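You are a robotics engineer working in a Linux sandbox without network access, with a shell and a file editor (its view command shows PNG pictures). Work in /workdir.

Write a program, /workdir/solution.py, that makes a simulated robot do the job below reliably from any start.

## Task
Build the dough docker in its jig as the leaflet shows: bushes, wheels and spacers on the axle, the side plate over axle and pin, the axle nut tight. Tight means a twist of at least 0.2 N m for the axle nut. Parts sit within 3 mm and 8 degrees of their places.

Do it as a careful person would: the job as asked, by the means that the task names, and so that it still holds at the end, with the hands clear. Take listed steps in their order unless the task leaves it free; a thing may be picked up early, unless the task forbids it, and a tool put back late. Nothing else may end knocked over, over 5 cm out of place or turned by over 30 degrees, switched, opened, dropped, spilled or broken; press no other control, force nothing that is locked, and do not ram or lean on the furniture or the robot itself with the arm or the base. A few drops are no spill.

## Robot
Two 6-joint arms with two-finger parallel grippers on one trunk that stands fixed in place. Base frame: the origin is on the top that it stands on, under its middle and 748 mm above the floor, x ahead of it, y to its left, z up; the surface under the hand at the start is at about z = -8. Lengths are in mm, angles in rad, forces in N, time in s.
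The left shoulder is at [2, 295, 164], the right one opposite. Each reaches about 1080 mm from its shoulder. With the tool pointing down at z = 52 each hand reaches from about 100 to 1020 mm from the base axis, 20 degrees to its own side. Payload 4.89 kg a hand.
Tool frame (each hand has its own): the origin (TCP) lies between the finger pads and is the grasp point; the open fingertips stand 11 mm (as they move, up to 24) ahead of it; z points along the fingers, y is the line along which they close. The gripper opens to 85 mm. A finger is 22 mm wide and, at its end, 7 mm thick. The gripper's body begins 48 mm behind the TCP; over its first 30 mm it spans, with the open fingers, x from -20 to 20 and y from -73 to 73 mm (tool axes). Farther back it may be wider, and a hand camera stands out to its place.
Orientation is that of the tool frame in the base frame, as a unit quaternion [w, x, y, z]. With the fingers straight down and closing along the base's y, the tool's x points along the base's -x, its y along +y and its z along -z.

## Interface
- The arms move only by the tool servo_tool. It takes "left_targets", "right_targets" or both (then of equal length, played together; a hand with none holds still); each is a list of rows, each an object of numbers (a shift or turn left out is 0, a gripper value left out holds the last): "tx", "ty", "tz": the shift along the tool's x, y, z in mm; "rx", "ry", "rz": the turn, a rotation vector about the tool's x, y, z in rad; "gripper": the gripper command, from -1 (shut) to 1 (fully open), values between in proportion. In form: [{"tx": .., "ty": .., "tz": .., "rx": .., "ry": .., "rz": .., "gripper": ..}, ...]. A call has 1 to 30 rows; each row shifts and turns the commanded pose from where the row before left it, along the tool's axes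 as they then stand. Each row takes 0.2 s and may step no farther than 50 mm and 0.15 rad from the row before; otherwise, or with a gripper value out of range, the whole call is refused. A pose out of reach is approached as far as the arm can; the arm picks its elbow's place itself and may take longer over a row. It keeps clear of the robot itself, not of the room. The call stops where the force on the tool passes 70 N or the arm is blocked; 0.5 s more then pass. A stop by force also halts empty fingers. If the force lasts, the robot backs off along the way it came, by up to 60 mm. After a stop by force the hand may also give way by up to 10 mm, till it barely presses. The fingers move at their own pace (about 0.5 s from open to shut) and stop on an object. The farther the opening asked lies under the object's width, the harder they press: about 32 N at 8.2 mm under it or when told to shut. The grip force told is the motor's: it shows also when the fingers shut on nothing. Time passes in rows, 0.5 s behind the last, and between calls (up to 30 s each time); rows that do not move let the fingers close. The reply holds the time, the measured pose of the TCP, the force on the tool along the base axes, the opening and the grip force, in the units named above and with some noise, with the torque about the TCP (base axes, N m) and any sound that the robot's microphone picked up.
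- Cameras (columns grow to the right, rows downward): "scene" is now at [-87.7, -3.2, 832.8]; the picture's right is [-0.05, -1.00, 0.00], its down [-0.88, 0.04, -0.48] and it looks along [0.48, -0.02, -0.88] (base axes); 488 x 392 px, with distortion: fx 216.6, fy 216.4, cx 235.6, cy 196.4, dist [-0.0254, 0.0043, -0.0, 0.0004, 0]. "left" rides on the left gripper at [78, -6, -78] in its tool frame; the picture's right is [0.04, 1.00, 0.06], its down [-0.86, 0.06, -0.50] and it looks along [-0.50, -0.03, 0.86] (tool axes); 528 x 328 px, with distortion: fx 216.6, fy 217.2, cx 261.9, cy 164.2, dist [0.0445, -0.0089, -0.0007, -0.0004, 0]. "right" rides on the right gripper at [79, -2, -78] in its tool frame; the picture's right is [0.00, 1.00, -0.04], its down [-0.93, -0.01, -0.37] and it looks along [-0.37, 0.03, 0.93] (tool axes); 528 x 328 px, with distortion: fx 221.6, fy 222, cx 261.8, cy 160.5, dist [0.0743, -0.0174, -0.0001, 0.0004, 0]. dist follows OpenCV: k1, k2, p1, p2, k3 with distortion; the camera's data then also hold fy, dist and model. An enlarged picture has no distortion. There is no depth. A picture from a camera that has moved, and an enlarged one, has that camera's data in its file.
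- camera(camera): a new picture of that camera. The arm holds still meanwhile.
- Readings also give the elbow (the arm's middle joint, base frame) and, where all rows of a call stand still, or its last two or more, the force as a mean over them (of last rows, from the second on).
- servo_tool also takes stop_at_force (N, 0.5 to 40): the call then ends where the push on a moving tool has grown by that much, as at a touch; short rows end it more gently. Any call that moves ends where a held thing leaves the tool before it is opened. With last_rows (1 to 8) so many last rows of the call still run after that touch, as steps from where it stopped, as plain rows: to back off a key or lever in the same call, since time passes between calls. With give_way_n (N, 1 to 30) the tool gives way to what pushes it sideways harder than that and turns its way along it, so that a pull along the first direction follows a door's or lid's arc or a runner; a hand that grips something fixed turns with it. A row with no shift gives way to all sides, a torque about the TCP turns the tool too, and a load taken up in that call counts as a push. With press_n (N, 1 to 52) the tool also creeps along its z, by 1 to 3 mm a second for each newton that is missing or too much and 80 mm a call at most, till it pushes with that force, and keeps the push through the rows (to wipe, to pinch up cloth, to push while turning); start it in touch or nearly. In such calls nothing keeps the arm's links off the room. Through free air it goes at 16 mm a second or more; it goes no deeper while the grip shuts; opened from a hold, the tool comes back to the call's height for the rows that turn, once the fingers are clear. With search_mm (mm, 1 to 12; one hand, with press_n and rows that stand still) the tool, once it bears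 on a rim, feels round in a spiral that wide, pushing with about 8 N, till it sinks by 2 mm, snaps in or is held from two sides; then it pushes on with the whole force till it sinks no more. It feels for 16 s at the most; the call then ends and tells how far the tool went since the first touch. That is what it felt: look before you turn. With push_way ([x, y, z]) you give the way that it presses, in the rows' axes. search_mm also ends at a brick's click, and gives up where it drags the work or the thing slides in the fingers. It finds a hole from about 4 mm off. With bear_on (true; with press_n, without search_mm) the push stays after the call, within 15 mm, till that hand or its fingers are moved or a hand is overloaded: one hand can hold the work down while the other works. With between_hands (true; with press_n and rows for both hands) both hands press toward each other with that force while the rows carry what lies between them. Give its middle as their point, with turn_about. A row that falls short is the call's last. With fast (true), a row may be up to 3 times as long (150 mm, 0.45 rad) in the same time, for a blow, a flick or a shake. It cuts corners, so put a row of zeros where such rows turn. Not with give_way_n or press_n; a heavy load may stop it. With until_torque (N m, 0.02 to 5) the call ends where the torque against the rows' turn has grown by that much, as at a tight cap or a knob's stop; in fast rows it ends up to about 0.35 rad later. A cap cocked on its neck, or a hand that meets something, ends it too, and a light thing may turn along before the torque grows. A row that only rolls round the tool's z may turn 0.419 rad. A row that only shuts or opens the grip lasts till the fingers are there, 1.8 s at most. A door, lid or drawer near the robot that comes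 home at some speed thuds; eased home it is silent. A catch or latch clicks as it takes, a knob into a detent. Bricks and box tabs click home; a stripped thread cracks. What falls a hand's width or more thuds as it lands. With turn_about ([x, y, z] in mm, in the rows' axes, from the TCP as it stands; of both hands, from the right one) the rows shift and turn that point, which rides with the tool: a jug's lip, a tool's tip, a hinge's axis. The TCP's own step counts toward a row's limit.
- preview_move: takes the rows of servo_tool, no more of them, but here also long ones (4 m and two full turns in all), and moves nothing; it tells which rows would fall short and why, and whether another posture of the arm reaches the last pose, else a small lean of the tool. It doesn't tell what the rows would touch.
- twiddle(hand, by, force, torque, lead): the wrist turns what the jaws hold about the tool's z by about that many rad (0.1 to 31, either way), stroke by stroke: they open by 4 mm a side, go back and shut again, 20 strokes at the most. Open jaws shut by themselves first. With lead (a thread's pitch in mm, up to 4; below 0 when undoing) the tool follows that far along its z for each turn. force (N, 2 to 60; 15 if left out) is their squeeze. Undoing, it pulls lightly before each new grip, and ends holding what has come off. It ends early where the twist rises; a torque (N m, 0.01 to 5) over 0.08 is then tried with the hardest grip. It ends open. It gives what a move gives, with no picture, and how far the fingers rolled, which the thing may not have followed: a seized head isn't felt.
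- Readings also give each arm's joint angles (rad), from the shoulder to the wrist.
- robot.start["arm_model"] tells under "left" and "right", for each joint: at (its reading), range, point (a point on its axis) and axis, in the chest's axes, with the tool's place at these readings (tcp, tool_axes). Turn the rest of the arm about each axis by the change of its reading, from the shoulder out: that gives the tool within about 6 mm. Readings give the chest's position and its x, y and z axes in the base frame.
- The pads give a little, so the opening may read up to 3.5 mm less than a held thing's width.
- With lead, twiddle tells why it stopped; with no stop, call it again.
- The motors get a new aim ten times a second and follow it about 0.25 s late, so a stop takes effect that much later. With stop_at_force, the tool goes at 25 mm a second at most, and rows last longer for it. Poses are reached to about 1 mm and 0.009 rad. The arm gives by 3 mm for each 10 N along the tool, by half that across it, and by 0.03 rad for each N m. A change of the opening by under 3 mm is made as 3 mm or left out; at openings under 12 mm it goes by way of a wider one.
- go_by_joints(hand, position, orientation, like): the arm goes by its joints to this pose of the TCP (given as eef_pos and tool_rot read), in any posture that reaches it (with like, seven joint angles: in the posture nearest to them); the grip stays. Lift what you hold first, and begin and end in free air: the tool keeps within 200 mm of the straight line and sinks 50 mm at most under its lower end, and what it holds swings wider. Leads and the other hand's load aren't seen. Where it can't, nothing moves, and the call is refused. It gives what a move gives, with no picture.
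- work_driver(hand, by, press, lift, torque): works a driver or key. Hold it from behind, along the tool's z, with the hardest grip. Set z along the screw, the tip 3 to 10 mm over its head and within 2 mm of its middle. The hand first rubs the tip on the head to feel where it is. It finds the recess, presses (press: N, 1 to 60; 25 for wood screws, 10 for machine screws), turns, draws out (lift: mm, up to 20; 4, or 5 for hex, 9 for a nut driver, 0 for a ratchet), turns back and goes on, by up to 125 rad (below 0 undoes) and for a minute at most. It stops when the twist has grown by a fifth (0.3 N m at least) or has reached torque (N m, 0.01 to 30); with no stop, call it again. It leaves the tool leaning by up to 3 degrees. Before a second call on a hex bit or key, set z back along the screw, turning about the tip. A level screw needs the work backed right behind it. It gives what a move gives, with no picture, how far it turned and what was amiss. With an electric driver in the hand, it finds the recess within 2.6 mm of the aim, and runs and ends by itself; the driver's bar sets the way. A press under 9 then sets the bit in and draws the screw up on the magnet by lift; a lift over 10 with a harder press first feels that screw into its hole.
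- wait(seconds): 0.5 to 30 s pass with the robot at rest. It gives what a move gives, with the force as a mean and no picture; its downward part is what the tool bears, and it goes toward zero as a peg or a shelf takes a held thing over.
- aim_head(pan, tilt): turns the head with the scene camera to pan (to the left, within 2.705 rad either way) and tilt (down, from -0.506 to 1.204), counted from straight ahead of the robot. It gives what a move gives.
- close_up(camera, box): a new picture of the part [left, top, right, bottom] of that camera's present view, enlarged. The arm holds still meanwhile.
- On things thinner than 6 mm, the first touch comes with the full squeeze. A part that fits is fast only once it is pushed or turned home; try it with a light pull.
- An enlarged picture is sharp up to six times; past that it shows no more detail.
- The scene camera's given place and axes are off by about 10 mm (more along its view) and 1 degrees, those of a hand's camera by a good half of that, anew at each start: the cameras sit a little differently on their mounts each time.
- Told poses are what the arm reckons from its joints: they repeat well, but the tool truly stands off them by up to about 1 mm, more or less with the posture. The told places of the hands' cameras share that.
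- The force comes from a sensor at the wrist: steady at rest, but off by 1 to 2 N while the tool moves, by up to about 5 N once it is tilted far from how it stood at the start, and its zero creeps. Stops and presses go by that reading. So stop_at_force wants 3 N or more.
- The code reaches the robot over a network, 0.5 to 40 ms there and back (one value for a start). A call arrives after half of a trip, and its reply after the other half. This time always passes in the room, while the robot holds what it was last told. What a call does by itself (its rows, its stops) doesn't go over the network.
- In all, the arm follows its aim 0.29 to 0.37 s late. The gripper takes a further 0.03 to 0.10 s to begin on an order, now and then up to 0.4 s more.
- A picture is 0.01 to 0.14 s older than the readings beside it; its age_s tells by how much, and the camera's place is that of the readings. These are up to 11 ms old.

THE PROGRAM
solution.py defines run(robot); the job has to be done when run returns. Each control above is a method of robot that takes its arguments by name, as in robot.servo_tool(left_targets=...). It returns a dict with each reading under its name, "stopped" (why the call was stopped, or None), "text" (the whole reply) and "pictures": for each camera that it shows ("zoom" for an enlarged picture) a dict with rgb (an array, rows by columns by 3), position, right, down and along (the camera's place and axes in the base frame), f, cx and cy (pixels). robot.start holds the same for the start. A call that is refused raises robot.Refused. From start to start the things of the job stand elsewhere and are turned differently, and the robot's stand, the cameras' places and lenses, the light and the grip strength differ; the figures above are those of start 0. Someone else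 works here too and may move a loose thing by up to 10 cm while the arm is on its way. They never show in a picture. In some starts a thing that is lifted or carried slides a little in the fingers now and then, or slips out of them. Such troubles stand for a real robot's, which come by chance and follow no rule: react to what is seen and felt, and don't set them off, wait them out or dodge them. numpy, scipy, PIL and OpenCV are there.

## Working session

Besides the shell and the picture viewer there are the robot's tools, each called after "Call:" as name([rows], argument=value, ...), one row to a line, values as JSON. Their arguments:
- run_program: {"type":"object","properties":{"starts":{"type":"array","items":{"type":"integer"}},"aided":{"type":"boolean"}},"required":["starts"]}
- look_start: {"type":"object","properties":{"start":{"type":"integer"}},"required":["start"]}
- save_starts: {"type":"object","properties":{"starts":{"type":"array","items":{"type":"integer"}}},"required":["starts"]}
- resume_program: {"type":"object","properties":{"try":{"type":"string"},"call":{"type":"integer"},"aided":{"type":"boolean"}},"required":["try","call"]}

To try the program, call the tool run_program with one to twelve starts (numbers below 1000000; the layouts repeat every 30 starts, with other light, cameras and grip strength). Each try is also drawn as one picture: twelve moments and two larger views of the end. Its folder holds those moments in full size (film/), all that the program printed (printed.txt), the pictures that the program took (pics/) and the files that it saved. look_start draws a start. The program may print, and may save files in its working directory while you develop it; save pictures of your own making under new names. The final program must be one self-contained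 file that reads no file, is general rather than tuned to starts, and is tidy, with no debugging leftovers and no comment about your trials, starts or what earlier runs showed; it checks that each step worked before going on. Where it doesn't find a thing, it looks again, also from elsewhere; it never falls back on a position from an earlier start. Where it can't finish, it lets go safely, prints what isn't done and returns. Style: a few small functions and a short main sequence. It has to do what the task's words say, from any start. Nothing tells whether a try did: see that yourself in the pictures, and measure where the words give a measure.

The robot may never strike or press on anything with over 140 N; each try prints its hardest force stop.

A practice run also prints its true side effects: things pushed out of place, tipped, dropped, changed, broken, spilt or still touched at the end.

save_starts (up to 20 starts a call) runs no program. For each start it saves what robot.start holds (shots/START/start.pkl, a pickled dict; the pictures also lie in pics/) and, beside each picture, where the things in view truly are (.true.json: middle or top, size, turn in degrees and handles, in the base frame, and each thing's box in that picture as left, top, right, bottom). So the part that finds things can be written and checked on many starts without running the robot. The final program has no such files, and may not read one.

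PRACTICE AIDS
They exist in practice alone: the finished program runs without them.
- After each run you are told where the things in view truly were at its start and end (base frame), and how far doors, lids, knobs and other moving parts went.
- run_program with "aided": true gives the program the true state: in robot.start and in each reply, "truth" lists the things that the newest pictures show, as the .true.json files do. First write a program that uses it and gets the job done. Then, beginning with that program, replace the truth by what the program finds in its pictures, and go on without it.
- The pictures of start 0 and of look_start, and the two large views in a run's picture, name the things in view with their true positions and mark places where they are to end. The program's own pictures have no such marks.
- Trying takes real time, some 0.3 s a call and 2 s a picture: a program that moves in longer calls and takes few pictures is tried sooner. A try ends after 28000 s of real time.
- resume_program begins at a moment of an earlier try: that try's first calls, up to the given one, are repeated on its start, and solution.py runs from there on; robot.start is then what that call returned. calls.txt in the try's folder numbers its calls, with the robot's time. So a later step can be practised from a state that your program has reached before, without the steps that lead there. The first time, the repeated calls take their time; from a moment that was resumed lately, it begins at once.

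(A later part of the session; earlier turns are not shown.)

```bash
cd /workdir; ls runs/009_start0; grep -n "" runs/009_start0/log.txt | sed -n 1,260p | cut -c1-260
```

```text
calls.txt
dbg.pkl
film
film.png
log.txt
pics
printed.txt
solution.py
1:   2 servo r t1 3  [500.1, -399.9, 400.1] F [0.3, 0.5, -0.2] gap 85.0 0.1  
2:   4 servo l t4 10  [499.2, 400.9, 399.5] F [0.6, -0.2, 0.1] gap 85.0 0.1  
3:> find_leaflet ()
4:< find_leaflet None cpu 4.1
5:> find_jig ()
6:< find_jig None cpu 0.5
7:> measure_jig (left)
8:   8 servo l t13 14  [334.1, -72.5, 253.7] F [0.3, -0.2, 0.5] gap 85.0 0.0  
9:   13 servo l t16 10  [276.3, -60.4, 205.9] F [0.3, -0.4, 0.3] gap 85.0 0.1  
10:   17 servo l t18 4  [285.8, -33.4, 197.4] F [1.0, -1.3, -0.3] gap 85.0 0.1  
11:   21 servo l t23 22  [271.7, -37.8, 200.6] F [-0.2, -0.8, -0.1] gap 85.0 0.1  
12:   25 servo l t25 4  [275.9, -60.5, 205.7] F [0.2, 0.0, 0.0] gap 85.0 0.0  
13:   29 servo l t28 11  [251.1, -58.1, 195.4] F [0.3, 0.2, 0.2] gap 85.0 0.0  
14:< measure_jig None cpu 1.8
15:   33 servo l t33 15  [499.2, 399.2, 402.4] F [0.4, -0.2, 0.2] gap 85.0 0.1  
16:> measure_jig (right)
17:   35 servo l t34 1  [500.3, 399.1, 400.6] F [0.3, -0.5, 0.3] gap 85.0 0.0  
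18:   37 servo r t37 10  [336.7, -68.3, 250.3] F [-0.2, -0.5, -0.5] gap 85.0 0.1  
19:   42 servo r t40 11  [276.3, -61.7, 200.9] F [-0.4, 0.7, 0.2] gap 85.0 0.1  
20:   46 servo r t42 4  [281.2, -90.1, 194.0] F [-0.6, 0.0, 0.6] gap 85.0 0.1  
21:   50 servo r t47 22  [266.7, -82.7, 196.9] F [0.0, 0.0, 1.1] gap 85.0 0.0  
22:   54 servo r t48 4  [276.7, -61.8, 200.9] F [0.0, 1.1, 0.1] gap 85.0 0.0  
23:   58 servo r t51 10  [250.8, -58.9, 190.7] F [0.4, 0.6, 0.3] gap 85.0 0.2  
24:< measure_jig None cpu 1.7
25:   62 servo r t56 12  [501.5, -399.2, 400.9] F [-0.4, 1.5, -0.2] gap 85.0 0.1  
26:> adjust_scene_camera ()
27:< adjust_scene_camera None cpu 0.1
28:   65 servo r t57 1  [500.1, -399.0, 399.8] F [-0.1, 1.1, -0.6] gap 85.0 0.1  
29:> find_leaflet ()
30:< find_leaflet None cpu 3.7
31:> build (0)
32:> take (bush)
33:SURVEY bush 11 ((wheel,[124.8 -64.6 -7.0 0.08]),(spacer,[205.9 -205.9 -7.0 0.00]),(nut,[148.9 -218.4 -7.0 0.00]),(bush,[362.0 50.2 -7.0 0.00]),(spacer,[178.1 -6.2 -7.0 0.00]),(plate,[248.7 42.8 -7.0 1.42]),(wheel,[224.1 121.4 -7.0 0.37]),(bush,[411.5 -273.1
34:> choose (bush)
35:< choose (right,[411.5 -273.1 -7.0 0.00],[411.5 -273.1 18.4 5.34 0.00],17.5,31.5,True) cpu 0.9
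36:   83 servo r t75 9  [409.4, -273.7, 90.4] F [0.2, 0.7, 0.4] gap 85.0 0.1  
37:   84 servo r t76 1  [409.8, -274.4, 90.3] F [0.2, 0.3, 0.3] gap 32.0 0.0  
38:  SIGHT 85 bush [411.5 -273.1 -7.0 0.00] -> ('[1.9 -0.7 0.0 0.00]', 'score 0.85')
39:   86 servo r t77 1  [413.5, -273.8, 80.4] F [-0.2, 0.6, 0.2] gap 32.0 0.0  
40:   87 servo r t82 21 {'stop_at_force': 6} [414.1, -273.7, 17.9] F [-0.1, 1.2, -0.1] gap 32.0 0.2  
41:   88 servo r t84 1  [414.1, -273.7, 18.0] F [0.2, 0.7, 0.5] gap 17.6 31.7  
42:   89 servo r t85 3  [413.1, -273.5, 90.3] F [0.1, 1.4, 0.2] gap 17.6 31.7  
43:< take right cpu 11.9
44:> lower (right,0)
45:   91 servo r t88 11  [252.4, -61.4, 203.5] F [0.5, 0.4, -0.3] gap 17.6 31.9  
46:  SIGHT 92 bush [252.0 -61.9 178.5 -5.44] -> ('[0.5 0.7 0.0 5.44]', 'score 0.76')
47:   93 servo r t88 1  [252.6, -62.4, 187.2] F [0.2, 1.0, 0.2] gap 17.6 31.8  
48:   94 servo r t92 30 {'stop_at_force': 6} [252.5, -62.1, 162.0] F [-0.3, 0.2, 1.0] gap 17.6 31.4 stopped in row 13 (right hand): the force on the tool changed by as much as was asked 
49:   95 servo r t103 2 {'press_n': 8, 'search_mm': 5} [250.8, -63.7, 105.8] F [1.7, 1.4, 0.3] gap 17.6 31.6 stopped in row 2 (right hand): it sank and bears again, or is held from two sides; the commanded pose is now the measured one ['the right tool went sin
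50:   96 servo r t104 4 {'stop_at_force': 6} [250.6, -63.3, 111.2] F [3.0, 0.6, -0.6] gap 17.6 31.6  
51:< lower None cpu 0.1
52:   97 servo r t106 1  [250.2, -63.6, 111.7] F [-0.1, 0.4, 0.6] gap 29.6 0.1  
53:   98 servo r t107 4  [249.9, -63.7, 204.5] F [-0.5, 0.5, -0.1] gap 29.6 0.1  
54:> seated (right,0)
55:   100 servo r t108 2  [231.9, -59.3, 196.9] F [0.0, 0.8, 1.0] gap 29.6 0.1  
56:  SIGHT 101 bush [251.8 -62.0 13.5 -0.10] -> ('[0.1 0.4 0.0 0.10]', 'score 0.60')
57:< seated True cpu 0.0
58:< build None cpu 12.0
59:> build (1)
60:> take (wheel)
61:> choose (wheel)
62:< choose (left,[405.1 177.8 -7.0 0.04],[405.1 177.8 15.1 0.04 0.00],50.9,64.9,True) cpu 0.9
63:   103 servo r t112 12  [502.0, -400.1, 399.7] F [0.5, 1.3, -0.4] gap 29.6 0.0  
64:   105 servo l t116 10  [406.3, 178.9, 87.9] F [0.4, -0.2, 0.3] gap 85.0 0.1  
65:   106 servo l t118 1  [405.2, 177.6, 87.9] F [0.2, 0.0, 0.3] gap 65.1 0.0  
66:  SIGHT 107 wheel [405.1 177.8 -7.9 0.04] -> ('[2.1 0.5 0.0 -0.00]', 'score 0.74')
67:   108 servo l t118 1  [407.6, 178.6, 76.1] F [0.1, 0.1, 1.0] gap 65.1 0.0  
68:   109 servo l t123 21 {'stop_at_force': 6} [407.9, 178.4, 15.3] F [0.4, 0.0, 0.8] gap 65.1 0.0  
69:   110 servo l t125 1  [407.3, 178.0, 16.1] F [0.0, 0.5, 4.2] gap 0.0 24.5  
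70:   111 servo l t126 1  [407.1, 177.9, 15.9] F [0.4, -0.1, 0.1] gap 65.1 0.1  
71:   112 servo l t128 3  [407.4, 178.7, 85.3] F [0.3, 0.1, 0.0] gap 65.1 0.1  
72:!  take Trouble('the fingers missed the wheel')
73:> take (wheel)
74:> choose (wheel)
75:< choose (left,[436.4 64.2 -7.0 0.57],[436.4 64.2 15.1 6.22 0.00],50.9,64.9,True) cpu 0.9
76:   114 servo r t129 1  [499.6, -399.2, 400.4] F [-0.1, 0.7, 0.0] gap 29.6 0.0  
77:   116 servo l t131 3  [436.5, 63.2, 86.5] F [-0.1, -0.1, 0.1] gap 65.1 0.1  
78:   117 servo l t131 1  [436.8, 63.6, 86.7] F [-0.2, 0.4, 0.4] gap 65.1 0.1  
79:  SIGHT 118 wheel [436.4 64.2 -7.9 0.57] -> ('[2.0 -0.0 0.0 -0.00]', 'score 0.81')
80:   119 servo l t132 1  [437.9, 64.6, 76.2] F [0.0, -0.4, 0.6] gap 65.1 0.0  
81:   120 servo l t137 21 {'stop_at_force': 6} [438.7, 64.4, 13.1] F [0.3, -0.1, 0.6] gap 65.1 0.0  
82:   121 servo l t139 1  [438.7, 64.5, 13.4] F [0.2, 0.1, 0.4] gap 51.1 31.3  
83:   122 servo l t140 3  [438.0, 63.9, 86.4] F [0.4, -0.4, -0.2] gap 11.3 4.0 stopped in row 3 (left hand): the held thing left the tool; the commanded pose is now the measured one 
84:!  take Trouble('the wheel slipped out of the fingers')
85:> take (wheel)
86:> choose (wheel)
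87:< choose (left,[224.1 121.4 -7.0 0.37],[224.1 121.4 15.1 5.40 0.00],50.9,64.9,True) cpu 0.7
88:   124 servo l t143 7  [223.4, 121.1, 86.9] F [0.5, -0.8, 0.5] gap 0.0 26.2  
89:   125 servo l t144 1  [224.5, 121.3, 86.4] F [0.6, -0.4, 0.3] gap 65.1 0.1  
90:  SIGHT 126 wheel [224.1 121.4 -7.9 0.37] -> ('[0.3 -0.1 0.0 -0.00]', 'score 0.79')
91:   127 servo l t145 1  [223.6, 121.3, 77.2] F [0.0, -0.3, 0.6] gap 65.1 0.1  
92:   128 servo l t150 21 {'stop_at_force': 6} [224.3, 122.0, 14.3] F [0.4, -0.2, 0.7] gap 65.1 0.1  
93:   129 servo l t152 1  [224.2, 121.9, 14.3] F [0.4, 0.2, 0.1] gap 51.1 32.1  
94:   130 servo l t153 3  [223.6, 121.7, 86.2] F [0.5, 0.1, 0.1] gap 51.1 31.7  
95:< take left cpu 0.8
96:> lower (left,1)
97:   132 servo l t156 11  [251.6, -63.0, 200.4] F [0.5, 0.1, -0.1] gap 51.1 31.9  
98:  SIGHT 133 wheel [252.2 -63.3 178.2 -5.13] -> ('[-0.2 0.1 0.0 5.66]', 'score 0.64')
99:   134 servo l t157 1  [252.0, -61.4, 183.6] F [0.7, 0.0, 0.5] gap 51.1 32.1  
100:   135 servo l t160 30 {'stop_at_force': 6} [251.4, -61.8, 159.7] F [-0.8, 0.3, 0.7] gap 51.1 31.4 stopped in row 13 (left hand): the force on the tool changed by as much as was asked 
101:   136 servo l t170 2 {'press_n': 8, 'search_mm': 5} [246.7, -62.2, 105.4] F [2.8, 0.4, 0.0] gap 51.1 32.0 stopped in row 2 (left hand): it sank and bears again, or is held from two sides; the commanded pose is now the measured one ['the left tool went sin
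102:   137 servo l t171 3 {'stop_at_force': 6} [247.6, -62.5, 110.6] F [3.4, 1.8, -0.9] gap 51.1 32.0  
103:< lower None cpu 0.1
104:   138 servo l t172 1  [246.4, -62.6, 111.8] F [0.6, 0.0, 0.2] gap 62.8 0.1  
105:   139 servo l t173 4  [246.4, -62.5, 203.4] F [0.4, -0.1, -0.1] gap 62.8 0.1  
106:> seated (left,1)
107:   141 servo l t174 2  [232.4, -59.9, 197.2] F [-0.9, -0.2, -0.4] gap 62.8 0.1  
108:  SIGHT 142 wheel [251.6 -61.9 22.2 -0.10] -> ('[-1.0 -0.7 0.0 0.10]', 'score 0.65')
109:< seated True cpu 0.1
110:< build None cpu 3.0
111:> build (2)
112:> take (spacer)
113:> choose (spacer)
114:< choose (right,[463.9 -202.3 -7.0 0.00],[463.9 -202.3 18.4 0.00 0.00],22.8,36.8,True) cpu 1.3
115:   144 servo l t179 15  [498.1, 401.4, 400.2] F [0.4, -0.4, 0.2] gap 62.8 0.1  
116:   146 servo r t182 10  [464.1, -202.2, 90.1] F [-0.1, 0.1, -0.4] gap 29.6 0.0  
117:   147 servo r t183 1  [464.1, -202.3, 90.2] F [-0.3, 0.5, -0.4] gap 36.7 0.0  
118:  SIGHT 148 spacer [463.9 -202.3 -7.0 0.00] -> ('[2.2 -1.2 0.0 0.00]', 'score 0.92')
119:   149 servo r t184 1  [466.3, -203.5, 80.5] F [-0.3, 1.4, 0.2] gap 36.7 0.0  
120:   150 servo r t189 21 {'stop_at_force': 6} [466.4, -203.4, 17.5] F [-0.2, 0.6, 0.2] gap 36.7 0.0  
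121:   151 servo r t190 1  [466.4, -203.4, 17.7] F [-0.1, 1.0, 0.4] gap 22.6 31.6  
122:   152 servo r t191 3  [466.4, -203.6, 90.6] F [-0.3, 0.6, -0.1] gap 22.6 32.2  
123:< take right cpu 1.4
124:> lower (right,2)
125:   154 servo l t192 1  [499.8, 399.9, 400.0] F [0.6, -0.8, 0.1] gap 62.8 0.0  
126:   156 servo r t195 11  [252.0, -62.5, 204.1] F [0.1, 0.1, 0.1] gap 22.6 31.9  
127:  SIGHT 157 spacer [251.8 -62.5 179.4 -0.10] -> ('[-0.1 0.2 0.0 0.10]', 'score 0.72')
128:   158 servo r t196 1  [252.4, -62.3, 186.6] F [-0.1, 0.3, 0.9] gap 22.6 31.5  
129:   159 servo r t199 30 {'stop_at_force': 6} [252.0, -62.3, 162.4] F [-0.4, 0.9, 0.3] gap 22.6 31.4 stopped in row 13 (right hand): the force on the tool changed by as much as was asked 
130:   160 servo r t210 2 {'press_n': 8, 'search_mm': 5} [250.8, -63.8, 105.5] F [2.2, 2.5, -0.1] gap 22.6 31.5 stopped in row 2 (right hand): it sank and bears again, or is held from two sides; the commanded pose is now the measured one ['the right tool went 
131:   161 servo r t212 4 {'stop_at_force': 6} [250.8, -63.9, 112.0] F [2.6, 2.8, -0.8] gap 22.6 31.8  
132:< lower None cpu 0.1
133:   162 servo r t213 1  [250.1, -64.0, 111.8] F [-0.1, 0.2, -0.3] gap 34.7 0.2  
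134:   163 servo r t214 4  [249.7, -63.9, 204.1] F [0.2, 0.8, 0.0] gap 34.7 0.0  
135:> seated (right,2)
136:   165 servo r t216 2  [231.9, -59.6, 197.2] F [0.4, 0.2, 0.3] gap 34.7 0.0  
137:  SIGHT 166 spacer [251.8 -62.0 36.5 -0.10] -> ('[-0.6 -0.0 0.0 0.10]', 'score 0.65')
138:< seated True cpu 0.0
139:< build None cpu 1.5
140:> build (3)
141:> take (wheel)
142:> choose (wheel)
143:< choose (left,[407.2 178.2 -7.9 0.04],[407.2 178.2 14.2 0.04 0.00],50.9,64.9,True) cpu 0.4
144:   168 servo r t219 12  [500.1, -399.4, 401.3] F [0.0, 0.2, 0.5] gap 34.7 0.0  
145:   170 servo l t222 10  [406.6, 176.7, 86.7] F [0.5, -0.2, 0.1] gap 62.8 0.1  
146:   171 servo l t223 1  [406.8, 177.6, 86.6] F [0.6, -0.3, 0.1] gap 65.9 0.1  
147:  SIGHT 172 wheel [407.2 178.2 -7.9 0.04] -> None
148:!  take Trouble('the wheel is no longer where it was')
149:> take (wheel)
150:> choose (wheel)
151:< choose (right,[124.8 -64.6 -7.0 0.08],[124.8 -64.6 15.1 0.71 0.00],50.9,64.9,True) cpu 0.2
152:   175 servo l t227 10  [500.3, 400.8, 399.6] F [0.4, -0.3, 0.2] gap 65.9 0.0  
153:   177 servo r t231 15  [124.3, -63.4, 88.7] F [0.1, 0.8, 0.1] gap 34.7 0.0  
154:   178 servo r t232 1  [124.4, -63.4, 88.7] F [-0.1, 0.7, -0.1] gap 64.7 0.1  
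155:  SIGHT 179 wheel [124.8 -64.6 -7.0 0.08] -> ('[-0.3 -0.3 0.0 -0.00]', 'score 0.85')
156:   180 servo r t233 1  [124.6, -64.3, 77.1] F [-0.1, 0.8, 0.1] gap 64.7 0.2  
157:   181 servo r t238 21 {'stop_at_force': 6} [124.6, -63.6, 14.2] F [-0.7, 0.6, 0.2] gap 64.7 0.0  
158:   182 servo r t239 1  [124.6, -63.6, 14.3] F [-0.6, 0.4, 0.2] gap 51.1 32.1  
159:   183 servo r t241 3  [124.3, -65.3, 87.0] F [-0.6, 0.9, -0.1] gap 51.1 31.4  
160:< take right cpu 0.4
161:> lower (right,3)
162:   185 servo r t243 9  [251.7, -63.2, 200.2] F [0.6, 0.8, -0.7] gap 50.7 30.0  
163:  SIGHT 186 wheel [251.0 -64.3 178.9 -0.42] -> None
164:!  lower Trouble('the wheel sits askew in the fingers')
165:> set_down (right)
166:   188 servo r t246 9  [274.8, -249.0, 86.1] F [-0.2, 0.6, -0.7] gap 50.7 30.4  
167:   189 servo r t252 22 {'stop_at_force': 5} [275.1, -249.0, 20.7] F [-0.1, 0.6, 0.3] gap 50.7 29.8  
168:   190 servo r t254 15 {'stop_at_force': 4} [275.3, -250.0, 13.8] F [0.0, 0.0, -0.1] gap 50.7 30.2 stopped in row 9 (right hand): the force on the tool changed by as much as was asked 
169:   191 servo r t255 1  [275.3, -250.1, 13.8] F [-0.3, 0.6, -0.3] gap 63.2 0.0  
170:   192 servo r t256 3  [275.1, -250.2, 86.2] F [0.1, 0.2, -0.6] gap 63.2 0.1  
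171:< set_down None cpu 0.8
172:> seated (right,3)
173:   194 servo r t260 13  [231.1, -58.3, 197.1] F [-0.5, 0.5, 0.7] gap 63.2 0.0  
174:  SIGHT 195 wheel [251.8 -62.0 46.1 0.21] -> None
175:   197 servo r t261 6  [239.1, -90.5, 197.5] F [0.0, 0.0, 0.7] gap 63.2 0.0  
176:  SIGHT 198 wheel [251.8 -62.0 46.1 0.21] -> None
177:   200 servo r t264 11  [245.4, -31.6, 197.4] F [0.3, 0.3, 0.1] gap 63.2 0.1  
178:  SIGHT 201 wheel [251.8 -62.0 46.1 0.21] -> None
179:< seated False cpu 0.2
180:> take (wheel)
181:> choose (wheel)
182:< choose (right,[274.6 -251.1 -7.5 -0.43],[274.6 -251.1 14.6 0.20 0.00],50.9,64.9,True) cpu 0.2
183:   203 servo r t269 16  [273.8, -251.2, 85.9] F [0.0, 0.4, 0.0] gap 63.2 0.1  
184:   204 servo r t270 1  [273.8, -251.2, 85.9] F [0.1, 0.5, -0.2] gap 66.3 0.0  
185:  SIGHT 205 wheel [274.6 -251.1 -7.0 -0.43] -> ('[-0.3 2.4 0.0 0.63]', 'score 0.83')
186:   206 servo r t271 1  [273.3, -248.4, 76.9] F [-0.2, -0.1, 0.8] gap 66.3 0.1  
187:   207 servo r t276 21 {'stop_at_force': 6} [274.0, -248.0, 16.5] F [0.1, 0.0, 0.6] gap 66.3 0.1  
188:   208 servo r t278 1  [274.1, -248.0, 16.6] F [-0.3, 0.0, 0.2] gap 51.1 31.7  
189:   209 servo r t279 3  [273.8, -249.0, 86.8] F [0.3, 0.8, -0.2] gap 51.1 31.5  
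190:< take right cpu 0.3
191:> lower (right,3)
192:   211 servo r t281 9  [252.2, -62.0, 202.3] F [0.4, 0.2, -0.1] gap 51.1 31.8  
193:  SIGHT 212 wheel [252.4 -62.7 178.7 0.21] -> ('[-0.2 0.5 0.0 -0.00]', 'score 0.56')
194:   213 servo r t282 1  [252.4, -62.3, 184.9] F [0.2, -0.1, 0.2] gap 51.1 31.8  
195:   214 servo r t285 30 {'stop_at_force': 6} [252.0, -61.9, 161.8] F [-0.4, -0.2, -0.1] gap 51.1 32.1 stopped in row 12 (right hand): the force on the tool changed by as much as was asked 
196:   215 servo r t295 2 {'press_n': 8, 'search_mm': 5} [247.8, -62.4, 105.7] F [2.0, 0.1, 0.3] gap 51.1 31.3 stopped in row 2 (right hand): it sank and bears again, or is held from two sides; the commanded pose is now the measured one ['the right tool went s
197:   216 servo r t296 4 {'stop_at_force': 6} [248.0, -62.4, 111.8] F [1.9, -0.2, -0.9] gap 51.1 31.7  
198:< lower None cpu 0.1
199:   217 servo r t298 1  [247.0, -62.3, 111.7] F [-0.4, 0.4, -0.2] gap 63.2 0.0  
200:   218 servo r t299 4  [246.6, -62.6, 204.5] F [-0.1, 0.5, 0.0] gap 63.2 0.1  
201:> seated (right,3)
202:   220 servo r t300 4  [232.3, -59.8, 197.5] F [-0.4, 0.5, 1.0] gap 63.2 0.1  
203:  SIGHT 221 wheel [251.8 -62.0 46.1 0.21] -> ('[-1.1 -0.4 0.0 -0.08]', 'score 0.64')
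204:< seated True cpu 0.1
205:< build None cpu 3.3
206:> build (4)
207:> take (spacer)
208:> choose (spacer)
209:< choose (right,[178.1 -6.2 -7.0 0.00],[178.1 -6.2 18.4 0.31 0.00],22.8,36.8,True) cpu 0.9
210:   223 servo r t304 9  [177.9, -6.3, 90.7] F [-0.2, 0.1, 0.7] gap 63.2 0.1  
211:   224 servo r t305 1  [177.9, -6.3, 90.7] F [0.2, 0.3, 0.4] gap 37.1 0.0  
212:  SIGHT 225 spacer [178.1 -6.2 -7.0 0.00] -> ('[0.1 -0.0 0.0 0.00]', 'score 0.93')
213:   226 servo r t306 1  [177.7, -6.4, 80.2] F [-0.2, 0.9, 0.7] gap 37.1 0.0  
214:   227 servo r t311 21 {'stop_at_force': 6} [178.7, -5.9, 19.1] F [0.3, 1.0, 0.0] gap 37.1 0.1  
215:   228 servo r t312 1  [178.7, -5.9, 19.2] F [0.4, 0.0, 0.2] gap 21.8 31.5  
216:   229 servo r t313 3  [177.4, -6.8, 90.4] F [-0.1, 0.5, -0.1] gap 21.8 32.5  
217:< take right cpu 1.0
218:> lower (right,4)
219:   231 servo r t316 9  [252.3, -62.4, 204.5] F [0.0, 0.3, 0.1] gap 21.8 31.9  
220:  SIGHT 232 spacer [251.7 -62.5 178.3 -0.42] -> ('[-0.4 0.3 0.0 0.42]', 'score 0.68')
221:   233 servo r t317 1  [252.6, -62.1, 188.1] F [-0.5, 0.6, 0.1] gap 21.8 31.9  
222:   234 servo r t320 30 {'stop_at_force': 6} [252.3, -62.0, 164.3] F [0.3, 0.1, -0.4] gap 21.8 31.7 stopped in row 12 (right hand): the force on the tool changed by as much as was asked 
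223:   235 servo r t331 2 {'press_n': 8, 'search_mm': 5} [252.6, -63.8, 105.4] F [0.2, 1.7, 0.8] gap 21.8 31.7 stopped in row 2 (right hand): it sank and bears again, or is held from two sides; the commanded pose is now the measured one ['the right tool went s
224:   236 servo r t332 4 {'stop_at_force': 6} [252.7, -63.8, 112.1] F [-0.8, 0.3, -0.5] gap 21.8 32.1  
225:< lower None cpu 0.1
226:   237 servo r t333 1  [252.7, -63.8, 112.1] F [-0.6, -0.2, -0.4] gap 34.3 0.0  
227:   238 servo r t335 4  [252.2, -64.4, 203.6] F [-0.5, 1.1, -0.1] gap 34.3 0.0  
228:> seated (right,4)
229:   240 servo r t336 2  [231.9, -59.4, 197.5] F [0.5, 0.4, 0.7] gap 34.3 0.0  
230:  SIGHT 241 spacer [251.8 -62.0 59.6 -0.10] -> ('[-0.5 0.3 0.0 0.10]', 'score 0.66')
231:< seated True cpu 0.0
232:< build None cpu 1.1
233:> build (5)
234:> take (wheel)
235:   243 servo r t339 12  [500.1, -400.8, 399.6] F [0.1, 1.1, -0.2] gap 34.3 0.0  
236:SURVEY wheel 7 ((bush,[438.3 211.5 -7.0 0.00]),(spacer,[205.9 -205.9 -7.0 0.00]),(nut,[149.0 -218.2 -7.0 0.00]),(bush,[362.0 50.1 -7.0 0.00]),(plate,[248.7 42.8 -7.0 1.42]),(wheel,[411.7 16.0 -7.0 0.14]),(wheel,[482.9 132.7 -7.0 0.01])) wood 319
237:> choose (wheel)
238:< choose (left,[482.9 132.7 -7.0 0.01],[482.9 132.7 15.1 0.01 0.00],50.9,64.9,True) cpu 0.5
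239:   260 servo l t354 11  [482.2, 131.7, 86.1] F [0.5, 0.3, 0.1] gap 65.9 0.0  
240:   261 servo l t355 1  [482.4, 132.0, 86.3] F [0.6, 0.5, 0.2] gap 65.9 0.0  
241:  SIGHT 262 wheel [482.9 132.7 -7.9 0.01] -> ('[3.0 0.3 0.0 -0.00]', 'score 0.77')
242:   263 servo l t356 1  [485.8, 132.6, 76.3] F [0.2, -0.5, 0.1] gap 65.9 0.0  
243:   264 servo l t361 21 {'stop_at_force': 6} [486.2, 133.1, 13.6] F [0.5, -0.5, -0.2] gap 65.9 0.1  
244:   265 servo l t362 1  [486.2, 133.1, 13.7] F [0.7, -0.5, -0.2] gap 51.1 31.9  
245:   266 servo l t364 3  [485.6, 133.2, 86.1] F [-0.1, -0.3, -0.5] gap 51.1 32.2  
246:< take left cpu 11.7
247:> lower (left,5)
248:   268 servo l t367 13  [251.9, -63.6, 199.3] F [0.6, 0.3, -0.3] gap 51.1 31.5  
249:  SIGHT 269 wheel [251.6 -63.7 177.7 -0.10] -> ('[0.1 0.2 0.0 0.63]', 'score 0.63')
250:   270 servo l t368 1  [252.2, -61.2, 182.6] F [0.5, -0.3, -0.4] gap 51.1 31.8  
251:   271 servo l t374 30 {'stop_at_force': 6} [252.6, -61.3, 110.3] F [0.9, -0.4, 0.2] gap 51.1 31.4  
252:< lower None cpu 0.1
253:   272 servo l t376 1  [252.5, -61.3, 110.3] F [0.7, -0.5, 0.2] gap 62.8 0.0  
254:   273 servo l t377 4  [252.5, -61.3, 204.0] F [0.2, -0.2, -0.2] gap 62.8 0.1  
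255:> seated (left,5)
256:   275 servo l t378 2  [232.4, -59.5, 196.9] F [-1.2, -0.2, -0.8] gap 62.8 0.0  
257:  SIGHT 276 wheel [251.6 -61.9 68.4 -0.10] -> ('[-0.1 0.8 0.0 0.59]', 'score 0.64')
258:< seated True cpu 0.1
259:< build None cpu 11.9
260:> build (6)
```

View /workdir/start0/pics/000_scene.png

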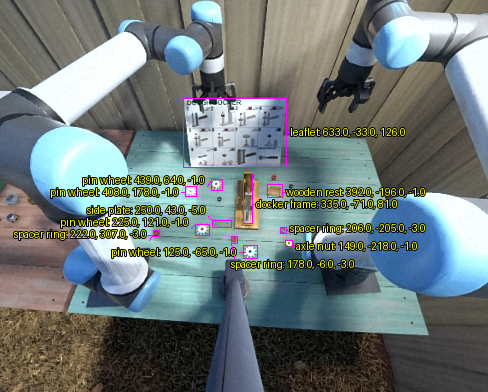

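```bash
cd /workdir; sed -n '340,520p' runs/009_start0/log.txt | cut -c1-250
```

```text
  SIGHT 341 wheel [411.7 16.0 -7.9 0.14] -> ('[2.0 0.3 0.0 -0.00]', 'score 0.78')
   342 servo l t450 1  [414.2, 17.3, 75.9] F [0.3, 0.0, -0.1] gap 65.9 0.1  
   343 servo l t455 21 {'stop_at_force': 6} [414.2, 16.8, 15.6] F [0.1, -0.4, 0.5] gap 65.9 0.1  
   344 servo l t457 1  [414.2, 16.8, 15.6] F [0.1, -0.5, 0.3] gap 51.1 31.1  
   345 servo l t458 3  [413.4, 16.8, 85.9] F [0.3, -0.2, -0.7] gap 51.1 31.6  
< take left cpu 0.4
> lower (left,7)
   347 servo r t459 1  [500.1, -399.3, 400.1] F [0.1, 0.7, 0.2] gap 35.1 0.2  
   349 servo l t463 16  [251.9, -61.8, 201.5] F [0.8, 0.0, -0.6] gap 51.1 31.9  
  SIGHT 350 wheel [252.3 -62.4 178.0 -4.82] -> ('[-0.4 0.5 0.0 5.04]', 'score 0.67')
   351 servo l t464 1  [251.8, -62.0, 184.8] F [-0.5, 0.1, 0.2] gap 51.1 32.0  
   352 servo l t470 30 {'stop_at_force': 6} [251.6, -61.8, 114.4] F [-0.9, 0.4, 4.6] gap 51.1 31.9  
< lower None cpu 0.1
   353 servo l t472 1  [251.6, -61.8, 114.4] F [-0.2, -0.3, 0.1] gap 62.8 0.1  
   354 servo l t473 4  [251.2, -60.8, 201.8] F [0.3, -0.7, -0.8] gap 62.8 0.1  
> seated (left,7)
   356 servo l t475 4  [232.3, -59.9, 197.1] F [-0.9, -0.7, -0.3] gap 62.8 0.0  
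  SIGHT 357 wheel [251.6 -61.9 91.5 0.21] -> ('[-0.4 0.5 0.0 0.00]', 'score 0.60')
< seated True cpu 0.1
< build None cpu 0.6
> build (8)
> take (spacer)
   359 servo l t478 15  [499.8, 400.2, 400.2] F [0.2, -0.3, -0.1] gap 62.8 0.1  
SURVEY spacer 5 ((bush,[438.3 211.5 -7.0 0.00]),(nut,[148.9 -218.3 -7.0 0.00]),(bush,[362.0 50.1 -7.0 0.00]),(nut,[233.0 -22.3 -7.0 0.00]),(plate,[248.7 42.8 -7.0 1.42])) wood 931
   382 servo l t496 7  [438.8, 159.7, 418.3] F [0.0, -0.2, 0.1] gap 62.8 0.2  
   384 servo r t499 7  [439.6, -159.8, 420.6] F [0.7, 0.3, 0.2] gap 35.1 0.1  
SURVEY spacer 7 ((bush,[438.3 211.5 -7.0 0.00]),(wheel,[199.0 -384.3 -7.0 0.28]),(nut,[149.0 -218.5 -7.0 0.00]),(bush,[361.9 50.1 -7.0 0.00]),(nut,[233.2 -22.4 -7.0 0.00]),(plate,[248.7 42.8 -7.0 1.42]),(spacer,[220.6 307.2 -7.0 0.00])) wood 309
> choose (spacer)
< choose (left,[220.6 307.2 -7.0 0.00],[225.1 305.7 20.5 5.97 0.30],22.8,36.8,False) cpu 0.4
   401 servo r t513 7  [500.7, -400.2, 399.6] F [0.4, 0.4, 0.4] gap 35.1 0.1  
   403 servo l t516 11  [223.6, 304.4, 92.9] F [1.6, -0.3, 0.5] gap 62.8 0.0  
   404 servo l t517 1  [223.7, 304.4, 92.8] F [1.5, -0.1, 0.2] gap 36.7 0.0  
  SIGHT 405 spacer [220.6 307.2 -7.9 0.00] -> ('[0.6 -0.5 0.0 0.00]', 'score 0.93')
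   406 servo l t518 1  [225.8, 305.7, 82.5] F [1.4, -0.7, 0.7] gap 36.7 0.1  
   407 servo l t522 21 {'stop_at_force': 6} [226.1, 305.5, 18.0] F [1.6, -0.2, 0.2] gap 36.7 0.1  
   408 servo l t524 1  [226.2, 305.4, 18.2] F [1.6, -0.6, 0.6] gap 22.6 31.7  
   409 servo l t525 3  [225.1, 305.5, 92.0] F [1.4, -0.3, 0.0] gap 22.6 31.5  
< take None cpu 27.5
> set_down (left)
   411 servo l t527 2  [275.4, 249.9, 89.4] F [1.5, 0.1, -0.2] gap 22.6 32.1  
   412 servo l t532 22 {'stop_at_force': 5} [276.3, 250.0, 24.7] F [1.5, -0.3, 0.4] gap 22.6 31.3  
   413 servo l t535 15 {'stop_at_force': 4} [276.0, 250.0, 18.3] F [1.2, -0.2, 0.9] gap 22.6 31.8 stopped in row 10 (left hand): the force on the tool changed by as much as was asked 
   414 servo l t536 1  [275.9, 250.0, 18.2] F [1.0, -0.2, 0.4] gap 34.3 0.1  
   415 servo l t537 3  [274.6, 250.2, 91.0] F [1.3, -0.1, -0.1] gap 34.7 0.1  
< set_down None cpu 1.1
> take (spacer)
> choose (spacer)
< choose (left,[271.0 251.3 -7.8 -6.28],[271.0 251.3 17.6 -6.28 0.00],22.8,36.8,True) cpu 0.4
   417 servo l t539 4  [271.3, 251.0, 89.1] F [-0.1, -0.6, -0.1] gap 34.7 0.1  
   418 servo l t540 1  [271.2, 251.0, 89.0] F [-0.1, -0.5, 0.1] gap 37.4 0.0  
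  SIGHT 419 spacer [271.0 251.3 -7.9 -6.28] -> ('[-0.1 0.2 0.0 6.28]', 'score 0.94')
   420 servo l t541 1  [271.1, 251.7, 79.4] F [0.5, -0.1, 0.1] gap 37.4 0.0  
   421 servo l t546 21 {'stop_at_force': 6} [271.1, 252.1, 18.2] F [0.4, -0.6, -0.3] gap 37.4 0.0  
   422 servo l t547 1  [271.1, 252.1, 18.2] F [0.5, -0.4, 0.0] gap 22.6 31.9  
   423 servo l t548 3  [270.5, 250.7, 90.3] F [0.3, -0.5, -0.4] gap 22.6 31.5  
< take left cpu 0.5
> lower (left,8)
   425 servo l t551 13  [252.8, -61.8, 203.8] F [0.0, -0.3, -0.5] gap 22.6 32.0  
  SIGHT 426 spacer [252.6 -62.3 177.7 6.18] -> ('[0.5 0.6 0.0 -6.18]', 'score 0.73')
   427 servo l t552 1  [251.8, -61.6, 187.3] F [0.2, -0.3, -0.2] gap 22.6 31.6  
   428 servo l t559 30 {'stop_at_force': 6} [251.9, -61.7, 130.7] F [0.5, -0.7, 0.6] gap 22.6 31.6  
< lower None cpu 0.1
   429 servo l t560 1  [251.8, -61.7, 130.6] F [0.4, -0.8, 0.2] gap 34.7 0.0  
   430 servo l t561 3  [252.0, -62.0, 203.0] F [0.2, -0.3, -1.2] gap 34.7 0.1  
> seated (left,8)
   432 servo l t562 2  [231.4, -59.7, 197.9] F [-1.3, -0.6, -0.4] gap 34.7 0.2  
  SIGHT 433 spacer [251.6 -61.9 105.0 -0.10] -> ('[-0.8 -0.1 0.0 0.10]', 'score 0.70')
< seated True cpu 0.0
< build None cpu 29.2
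> build (9)
> take (wheel)
> choose (wheel)
< choose (right,[199.0 -384.3 -7.0 0.28],[205.8 -382.4 17.7 0.28 0.60],50.9,64.9,False) cpu 0.2
   435 servo l t566 15  [499.3, 400.5, 399.6] F [0.2, -0.6, -0.6] gap 34.7 0.1  
   437 servo r t569 11  [205.6, -383.0, 89.3] F [0.7, -0.5, -0.4] gap 35.1 0.1  
   438 servo r t570 1  [205.7, -382.9, 89.2] F [0.5, -0.6, -0.3] gap 65.1 0.1  
  SIGHT 439 wheel [199.0 -384.3 -7.0 0.28] -> ('[-0.3 1.4 0.0 -0.01]', 'score 0.83')
   440 servo r t571 1  [204.8, -381.3, 80.2] F [0.7, -0.6, -0.6] gap 65.1 0.0  
   441 servo r t576 21 {'stop_at_force': 6} [206.8, -380.9, 18.4] F [0.4, -0.4, -0.5] gap 65.1 0.1  
   442 servo r t578 1  [206.8, -380.9, 18.5] F [0.5, -0.4, -0.1] gap 51.1 32.0  
   443 servo r t579 3  [204.8, -380.8, 90.0] F [0.7, 0.3, -0.9] gap 51.1 31.3  
< take None cpu 0.3
> set_down (right)
   445 servo r t581 4  [300.3, -299.6, 90.1] F [0.5, -0.2, 0.1] gap 51.1 31.2  
   446 servo r t586 22 {'stop_at_force': 5} [299.9, -300.0, 23.4] F [0.3, -0.5, -0.2] gap 51.1 31.6  
   447 servo r t588 13 {'stop_at_force': 4} [300.3, -299.8, 18.5] F [0.0, 0.0, 0.4] gap 51.1 32.0 stopped in row 8 (right hand): the force on the tool changed by as much as was asked 
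   448 servo r t589 1  [300.2, -299.8, 18.5] F [0.1, 0.0, -0.2] gap 63.6 0.0  
   449 servo r t591 3  [300.6, -300.0, 90.3] F [0.0, -0.6, -1.2] gap 63.6 0.0  
< set_down None cpu 0.9
> take (wheel)
> choose (wheel)
< choose (left,[292.2 -301.8 -7.0 0.27],[292.2 -301.8 15.1 0.27 0.00],50.9,64.9,True) cpu 0.2
   451 servo r t594 10  [500.4, -399.5, 400.5] F [0.7, 0.1, -0.2] gap 63.6 0.0  
   453 servo l t599 20  [293.1, -301.4, 84.5] F [0.0, -0.3, 0.0] gap 34.7 0.1  
   454 servo l t601 1  [293.1, -301.4, 84.5] F [0.2, -0.6, 0.1] gap 64.7 0.1  
  SIGHT 455 wheel [292.2 -301.8 -7.9 0.27] -> ('[0.0 -0.3 0.0 -0.00]', 'score 0.84')
   456 servo l t602 1  [292.0, -301.4, 76.0] F [-0.1, -0.9, 0.0] gap 64.7 0.1  
   457 servo l t607 21 {'stop_at_force': 6} [292.0, -301.7, 15.0] F [0.2, -0.5, -0.2] gap 64.7 0.0  
   458 servo l t609 1  [292.0, -301.7, 15.2] F [0.1, -0.5, -0.4] gap 51.1 32.2  
   459 servo l t610 3  [292.0, -302.3, 87.0] F [-0.1, -0.1, -0.7] gap 51.1 0.9  
< take left cpu 0.3
> lower (left,9)
   461 servo l t613 12  [251.6, -61.6, 201.2] F [0.4, -0.9, -0.8] gap 51.1 31.9  
  SIGHT 462 wheel [251.7 -62.1 178.1 -0.10] -> ('[-0.2 0.4 0.0 0.62]', 'score 0.63')
   463 servo l t614 1  [251.8, -62.4, 184.5] F [0.4, -0.6, -0.3] gap 51.1 31.6  
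   464 servo l t620 25 {'stop_at_force': 6} [252.2, -62.6, 137.1] F [0.1, 0.1, 1.0] gap 51.1 31.5 stopped in row 25 (left hand): the force on the tool changed by as much as was asked 
< lower None cpu 0.1
   465 servo l t621 1  [252.2, -62.6, 137.0] F [-0.1, -0.2, 0.2] gap 62.8 0.0  
   466 servo l t622 3  [252.2, -62.4, 203.4] F [-0.4, -0.4, -0.6] gap 62.8 0.0  
> seated (left,9)
   468 servo l t623 2  [231.4, -59.3, 197.4] F [-0.9, -0.3, -0.4] gap 62.8 0.0  
  SIGHT 469 wheel [251.6 -61.9 114.6 -0.10] -> ('[-0.5 -0.3 0.0 0.64]', 'score 0.54')
< seated True cpu 0.1
< build None cpu 1.7
> build (10)
> take (bush)
> choose (bush)
< choose (left,[438.3 211.5 -7.0 0.00],[438.3 211.5 18.4 0.00 0.00],17.5,31.5,True) cpu 0.9
   471 servo l t628 17  [439.1, 210.8, 90.5] F [0.3, -0.6, -0.8] gap 62.8 0.1  
   472 servo l t630 1  [439.0, 210.6, 90.5] F [0.1, -0.7, -0.8] gap 32.0 0.0  
  SIGHT 473 bush [438.3 211.5 -7.9 0.00] -> None
!  take Trouble('the bush is no longer where it was')
> take (bush)
> choose (bush)
< choose (left,[361.9 50.1 -7.0 0.00],[361.9 50.1 18.4 0.00 0.00],17.5,31.5,True) cpu 0.4
   476 servo l t633 5  [361.0, 49.6, 90.5] F [0.4, -0.5, -0.2] gap 32.0 0.0  
   477 servo l t633 1  [361.3, 49.9, 90.6] F [0.1, -0.5, -0.2] gap 32.0 0.0  
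  SIGHT 478 bush [361.9 50.1 -7.9 0.00] -> ('[1.4 -0.2 0.0 0.00]', 'score 0.91')
   479 servo l t634 1  [363.6, 50.6, 79.3] F [-0.2, -0.9, -0.3] gap 32.0 0.1  
   480 servo l t639 21 {'stop_at_force': 6} [363.8, 50.5, 18.3] F [0.6, -0.2, -0.3] gap 32.0 0.0  
   481 servo l t640 1  [363.9, 50.4, 18.4] F [1.1, -0.2, 0.2] gap 17.6 31.8  
   482 servo l t642 3  [362.6, 50.6, 90.1] F [-0.2, -0.4, -0.8] gap 17.6 31.5  
< take left cpu 0.5
> lower (left,10)
   484 servo l t644 9  [251.6, -62.3, 203.9] F [0.3, -0.2, -0.2] gap 17.6 31.7  
  SIGHT 485 bush [251.0 -62.7 177.6 -0.10] -> ('[0.0 0.2 0.0 0.10]', 'score 0.74')
   486 servo l t645 1  [253.0, -61.5, 187.1] F [0.3, -0.6, 0.1] gap 17.6 31.7  
   487 servo l t649 18 {'stop_at_force': 6} [252.8, -62.0, 153.8] F [0.3, -0.2, 1.9] gap 17.6 32.5  
< lower None cpu 0.1
   488 servo l t650 1  [252.7, -62.0, 152.7] F [0.2, -0.9, 0.0] gap 29.6 0.1  
   489 servo l t652 3  [253.1, -61.6, 203.9] F [0.0, -0.7, -0.7] gap 29.6 0.0  
> seated (left,10)
   491 servo l t653 2  [231.7, -59.5, 197.7] F [-0.7, 0.0, -0.9] gap 29.6 0.1  
  SIGHT 492 bush [251.6 -61.9 128.1 -0.10] -> ('[0.2 -0.1 0.0 0.10]', 'score 0.57')
< seated True cpu 0.0
< build None cpu 2.4
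> build (11)
> take (plate)
> choose (plate)
< choose (left,[248.7 42.8 -7.0 1.42],[248.7 42.8 18.2 4.56 0.00],25.2,39.2,True) cpu 0.1
   494 servo l t657 18  [248.4, 42.9, 88.9] F [0.3, -0.9, -0.2] gap 29.6 0.0  
   495 servo l t658 1  [248.4, 42.9, 89.0] F [0.2, -0.9, -0.2] gap 39.8 0.0  
  SIGHT 496 plate [248.7 42.8 -7.9 1.42] -> ('[0.8 0.4 0.0 -0.01]', 'score 0.94')
   497 servo l t659 1  [249.5, 42.5, 79.8] F [0.2, -0.4, 0.0] gap 39.8 0.1  
   498 servo l t664 21 {'stop_at_force': 6} [249.9, 42.4, 16.6] F [-0.7, -0.9, 0.0] gap 39.8 0.1  
   499 servo l t665 1  [249.9, 42.4, 16.7] F [-0.7, -0.6, 0.6] gap 25.4 31.8  
   500 servo l t666 3  [249.5, 43.8, 89.8] F [0.4, -0.7, -1.1] gap 25.4 32.0  
< take left cpu 0.5
> lower (left,11)
   502 servo l t671 18  [275.8, -64.5, 202.7] F [0.0, -0.1, -0.5] gap 25.4 32.1  
  SIGHT 503 plate [275.0 -64.9 178.1 -3.25] -> ('[0.2 0.3 0.0 6.28]', 'score 0.78')
   504 servo l t672 1  [277.5, -64.6, 185.9] F [0.2, -0.2, -0.6] gap 25.4 31.8  
   505 servo l t675 13 {'stop_at_force': 6} [277.4, -64.9, 163.4] F [-0.9, -0.2, 4.0] gap 25.4 31.7  
< lower None cpu 0.2
   506 servo l t677 1  [277.4, -64.9, 163.4] F [-0.3, -0.7, 0.0] gap 37.1 0.2  
   507 servo l t678 2  [277.1, -64.7, 200.9] F [0.2, -0.1, -0.9] gap 37.1 0.0  
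> seated (left,11)
   509 servo l t679 2  [232.6, -59.6, 197.9] F [-1.0, -0.6, -1.0] gap 37.1 0.0  
  SIGHT 510 plate [276.5 -64.5 138.2 -0.10] -> ('[0.8 -0.2 0.0 3.14]', 'score 0.70')
< seated True cpu 0.2
< build None cpu 0.9
> build (12)
> take (nut)
> choose (nut)
< choose (right,[149.0 -218.5 -7.0 0.00],[153.7 -218.5 23.2 0.00 0.30],24.7,38.7,False) cpu 0.9
   512 servo l t684 15  [501.7, 398.4, 400.9] F [0.0, -1.0, -0.6] gap 37.1 0.1  
   514 servo r t687 13  [153.6, -219.0, 94.4] F [0.2, -0.4, 0.4] gap 63.6 0.0  
   515 servo r t688 1  [153.7, -219.0, 94.4] F [0.7, 0.0, 0.2] gap 38.6 0.1  
  SIGHT 516 nut [149.0 -218.5 -7.0 0.00] -> ('[0.1 0.5 0.0 0.00]', 'score 0.76')
   517 servo r t689 1  [153.0, -217.7, 85.0] F [0.3, 0.1, -0.2] gap 38.6 0.0  
   518 servo r t694 21 {'stop_at_force': 6} [153.9, -218.3, 23.3] F [-0.3, -0.2, -0.2] gap 38.6 0.0  
```

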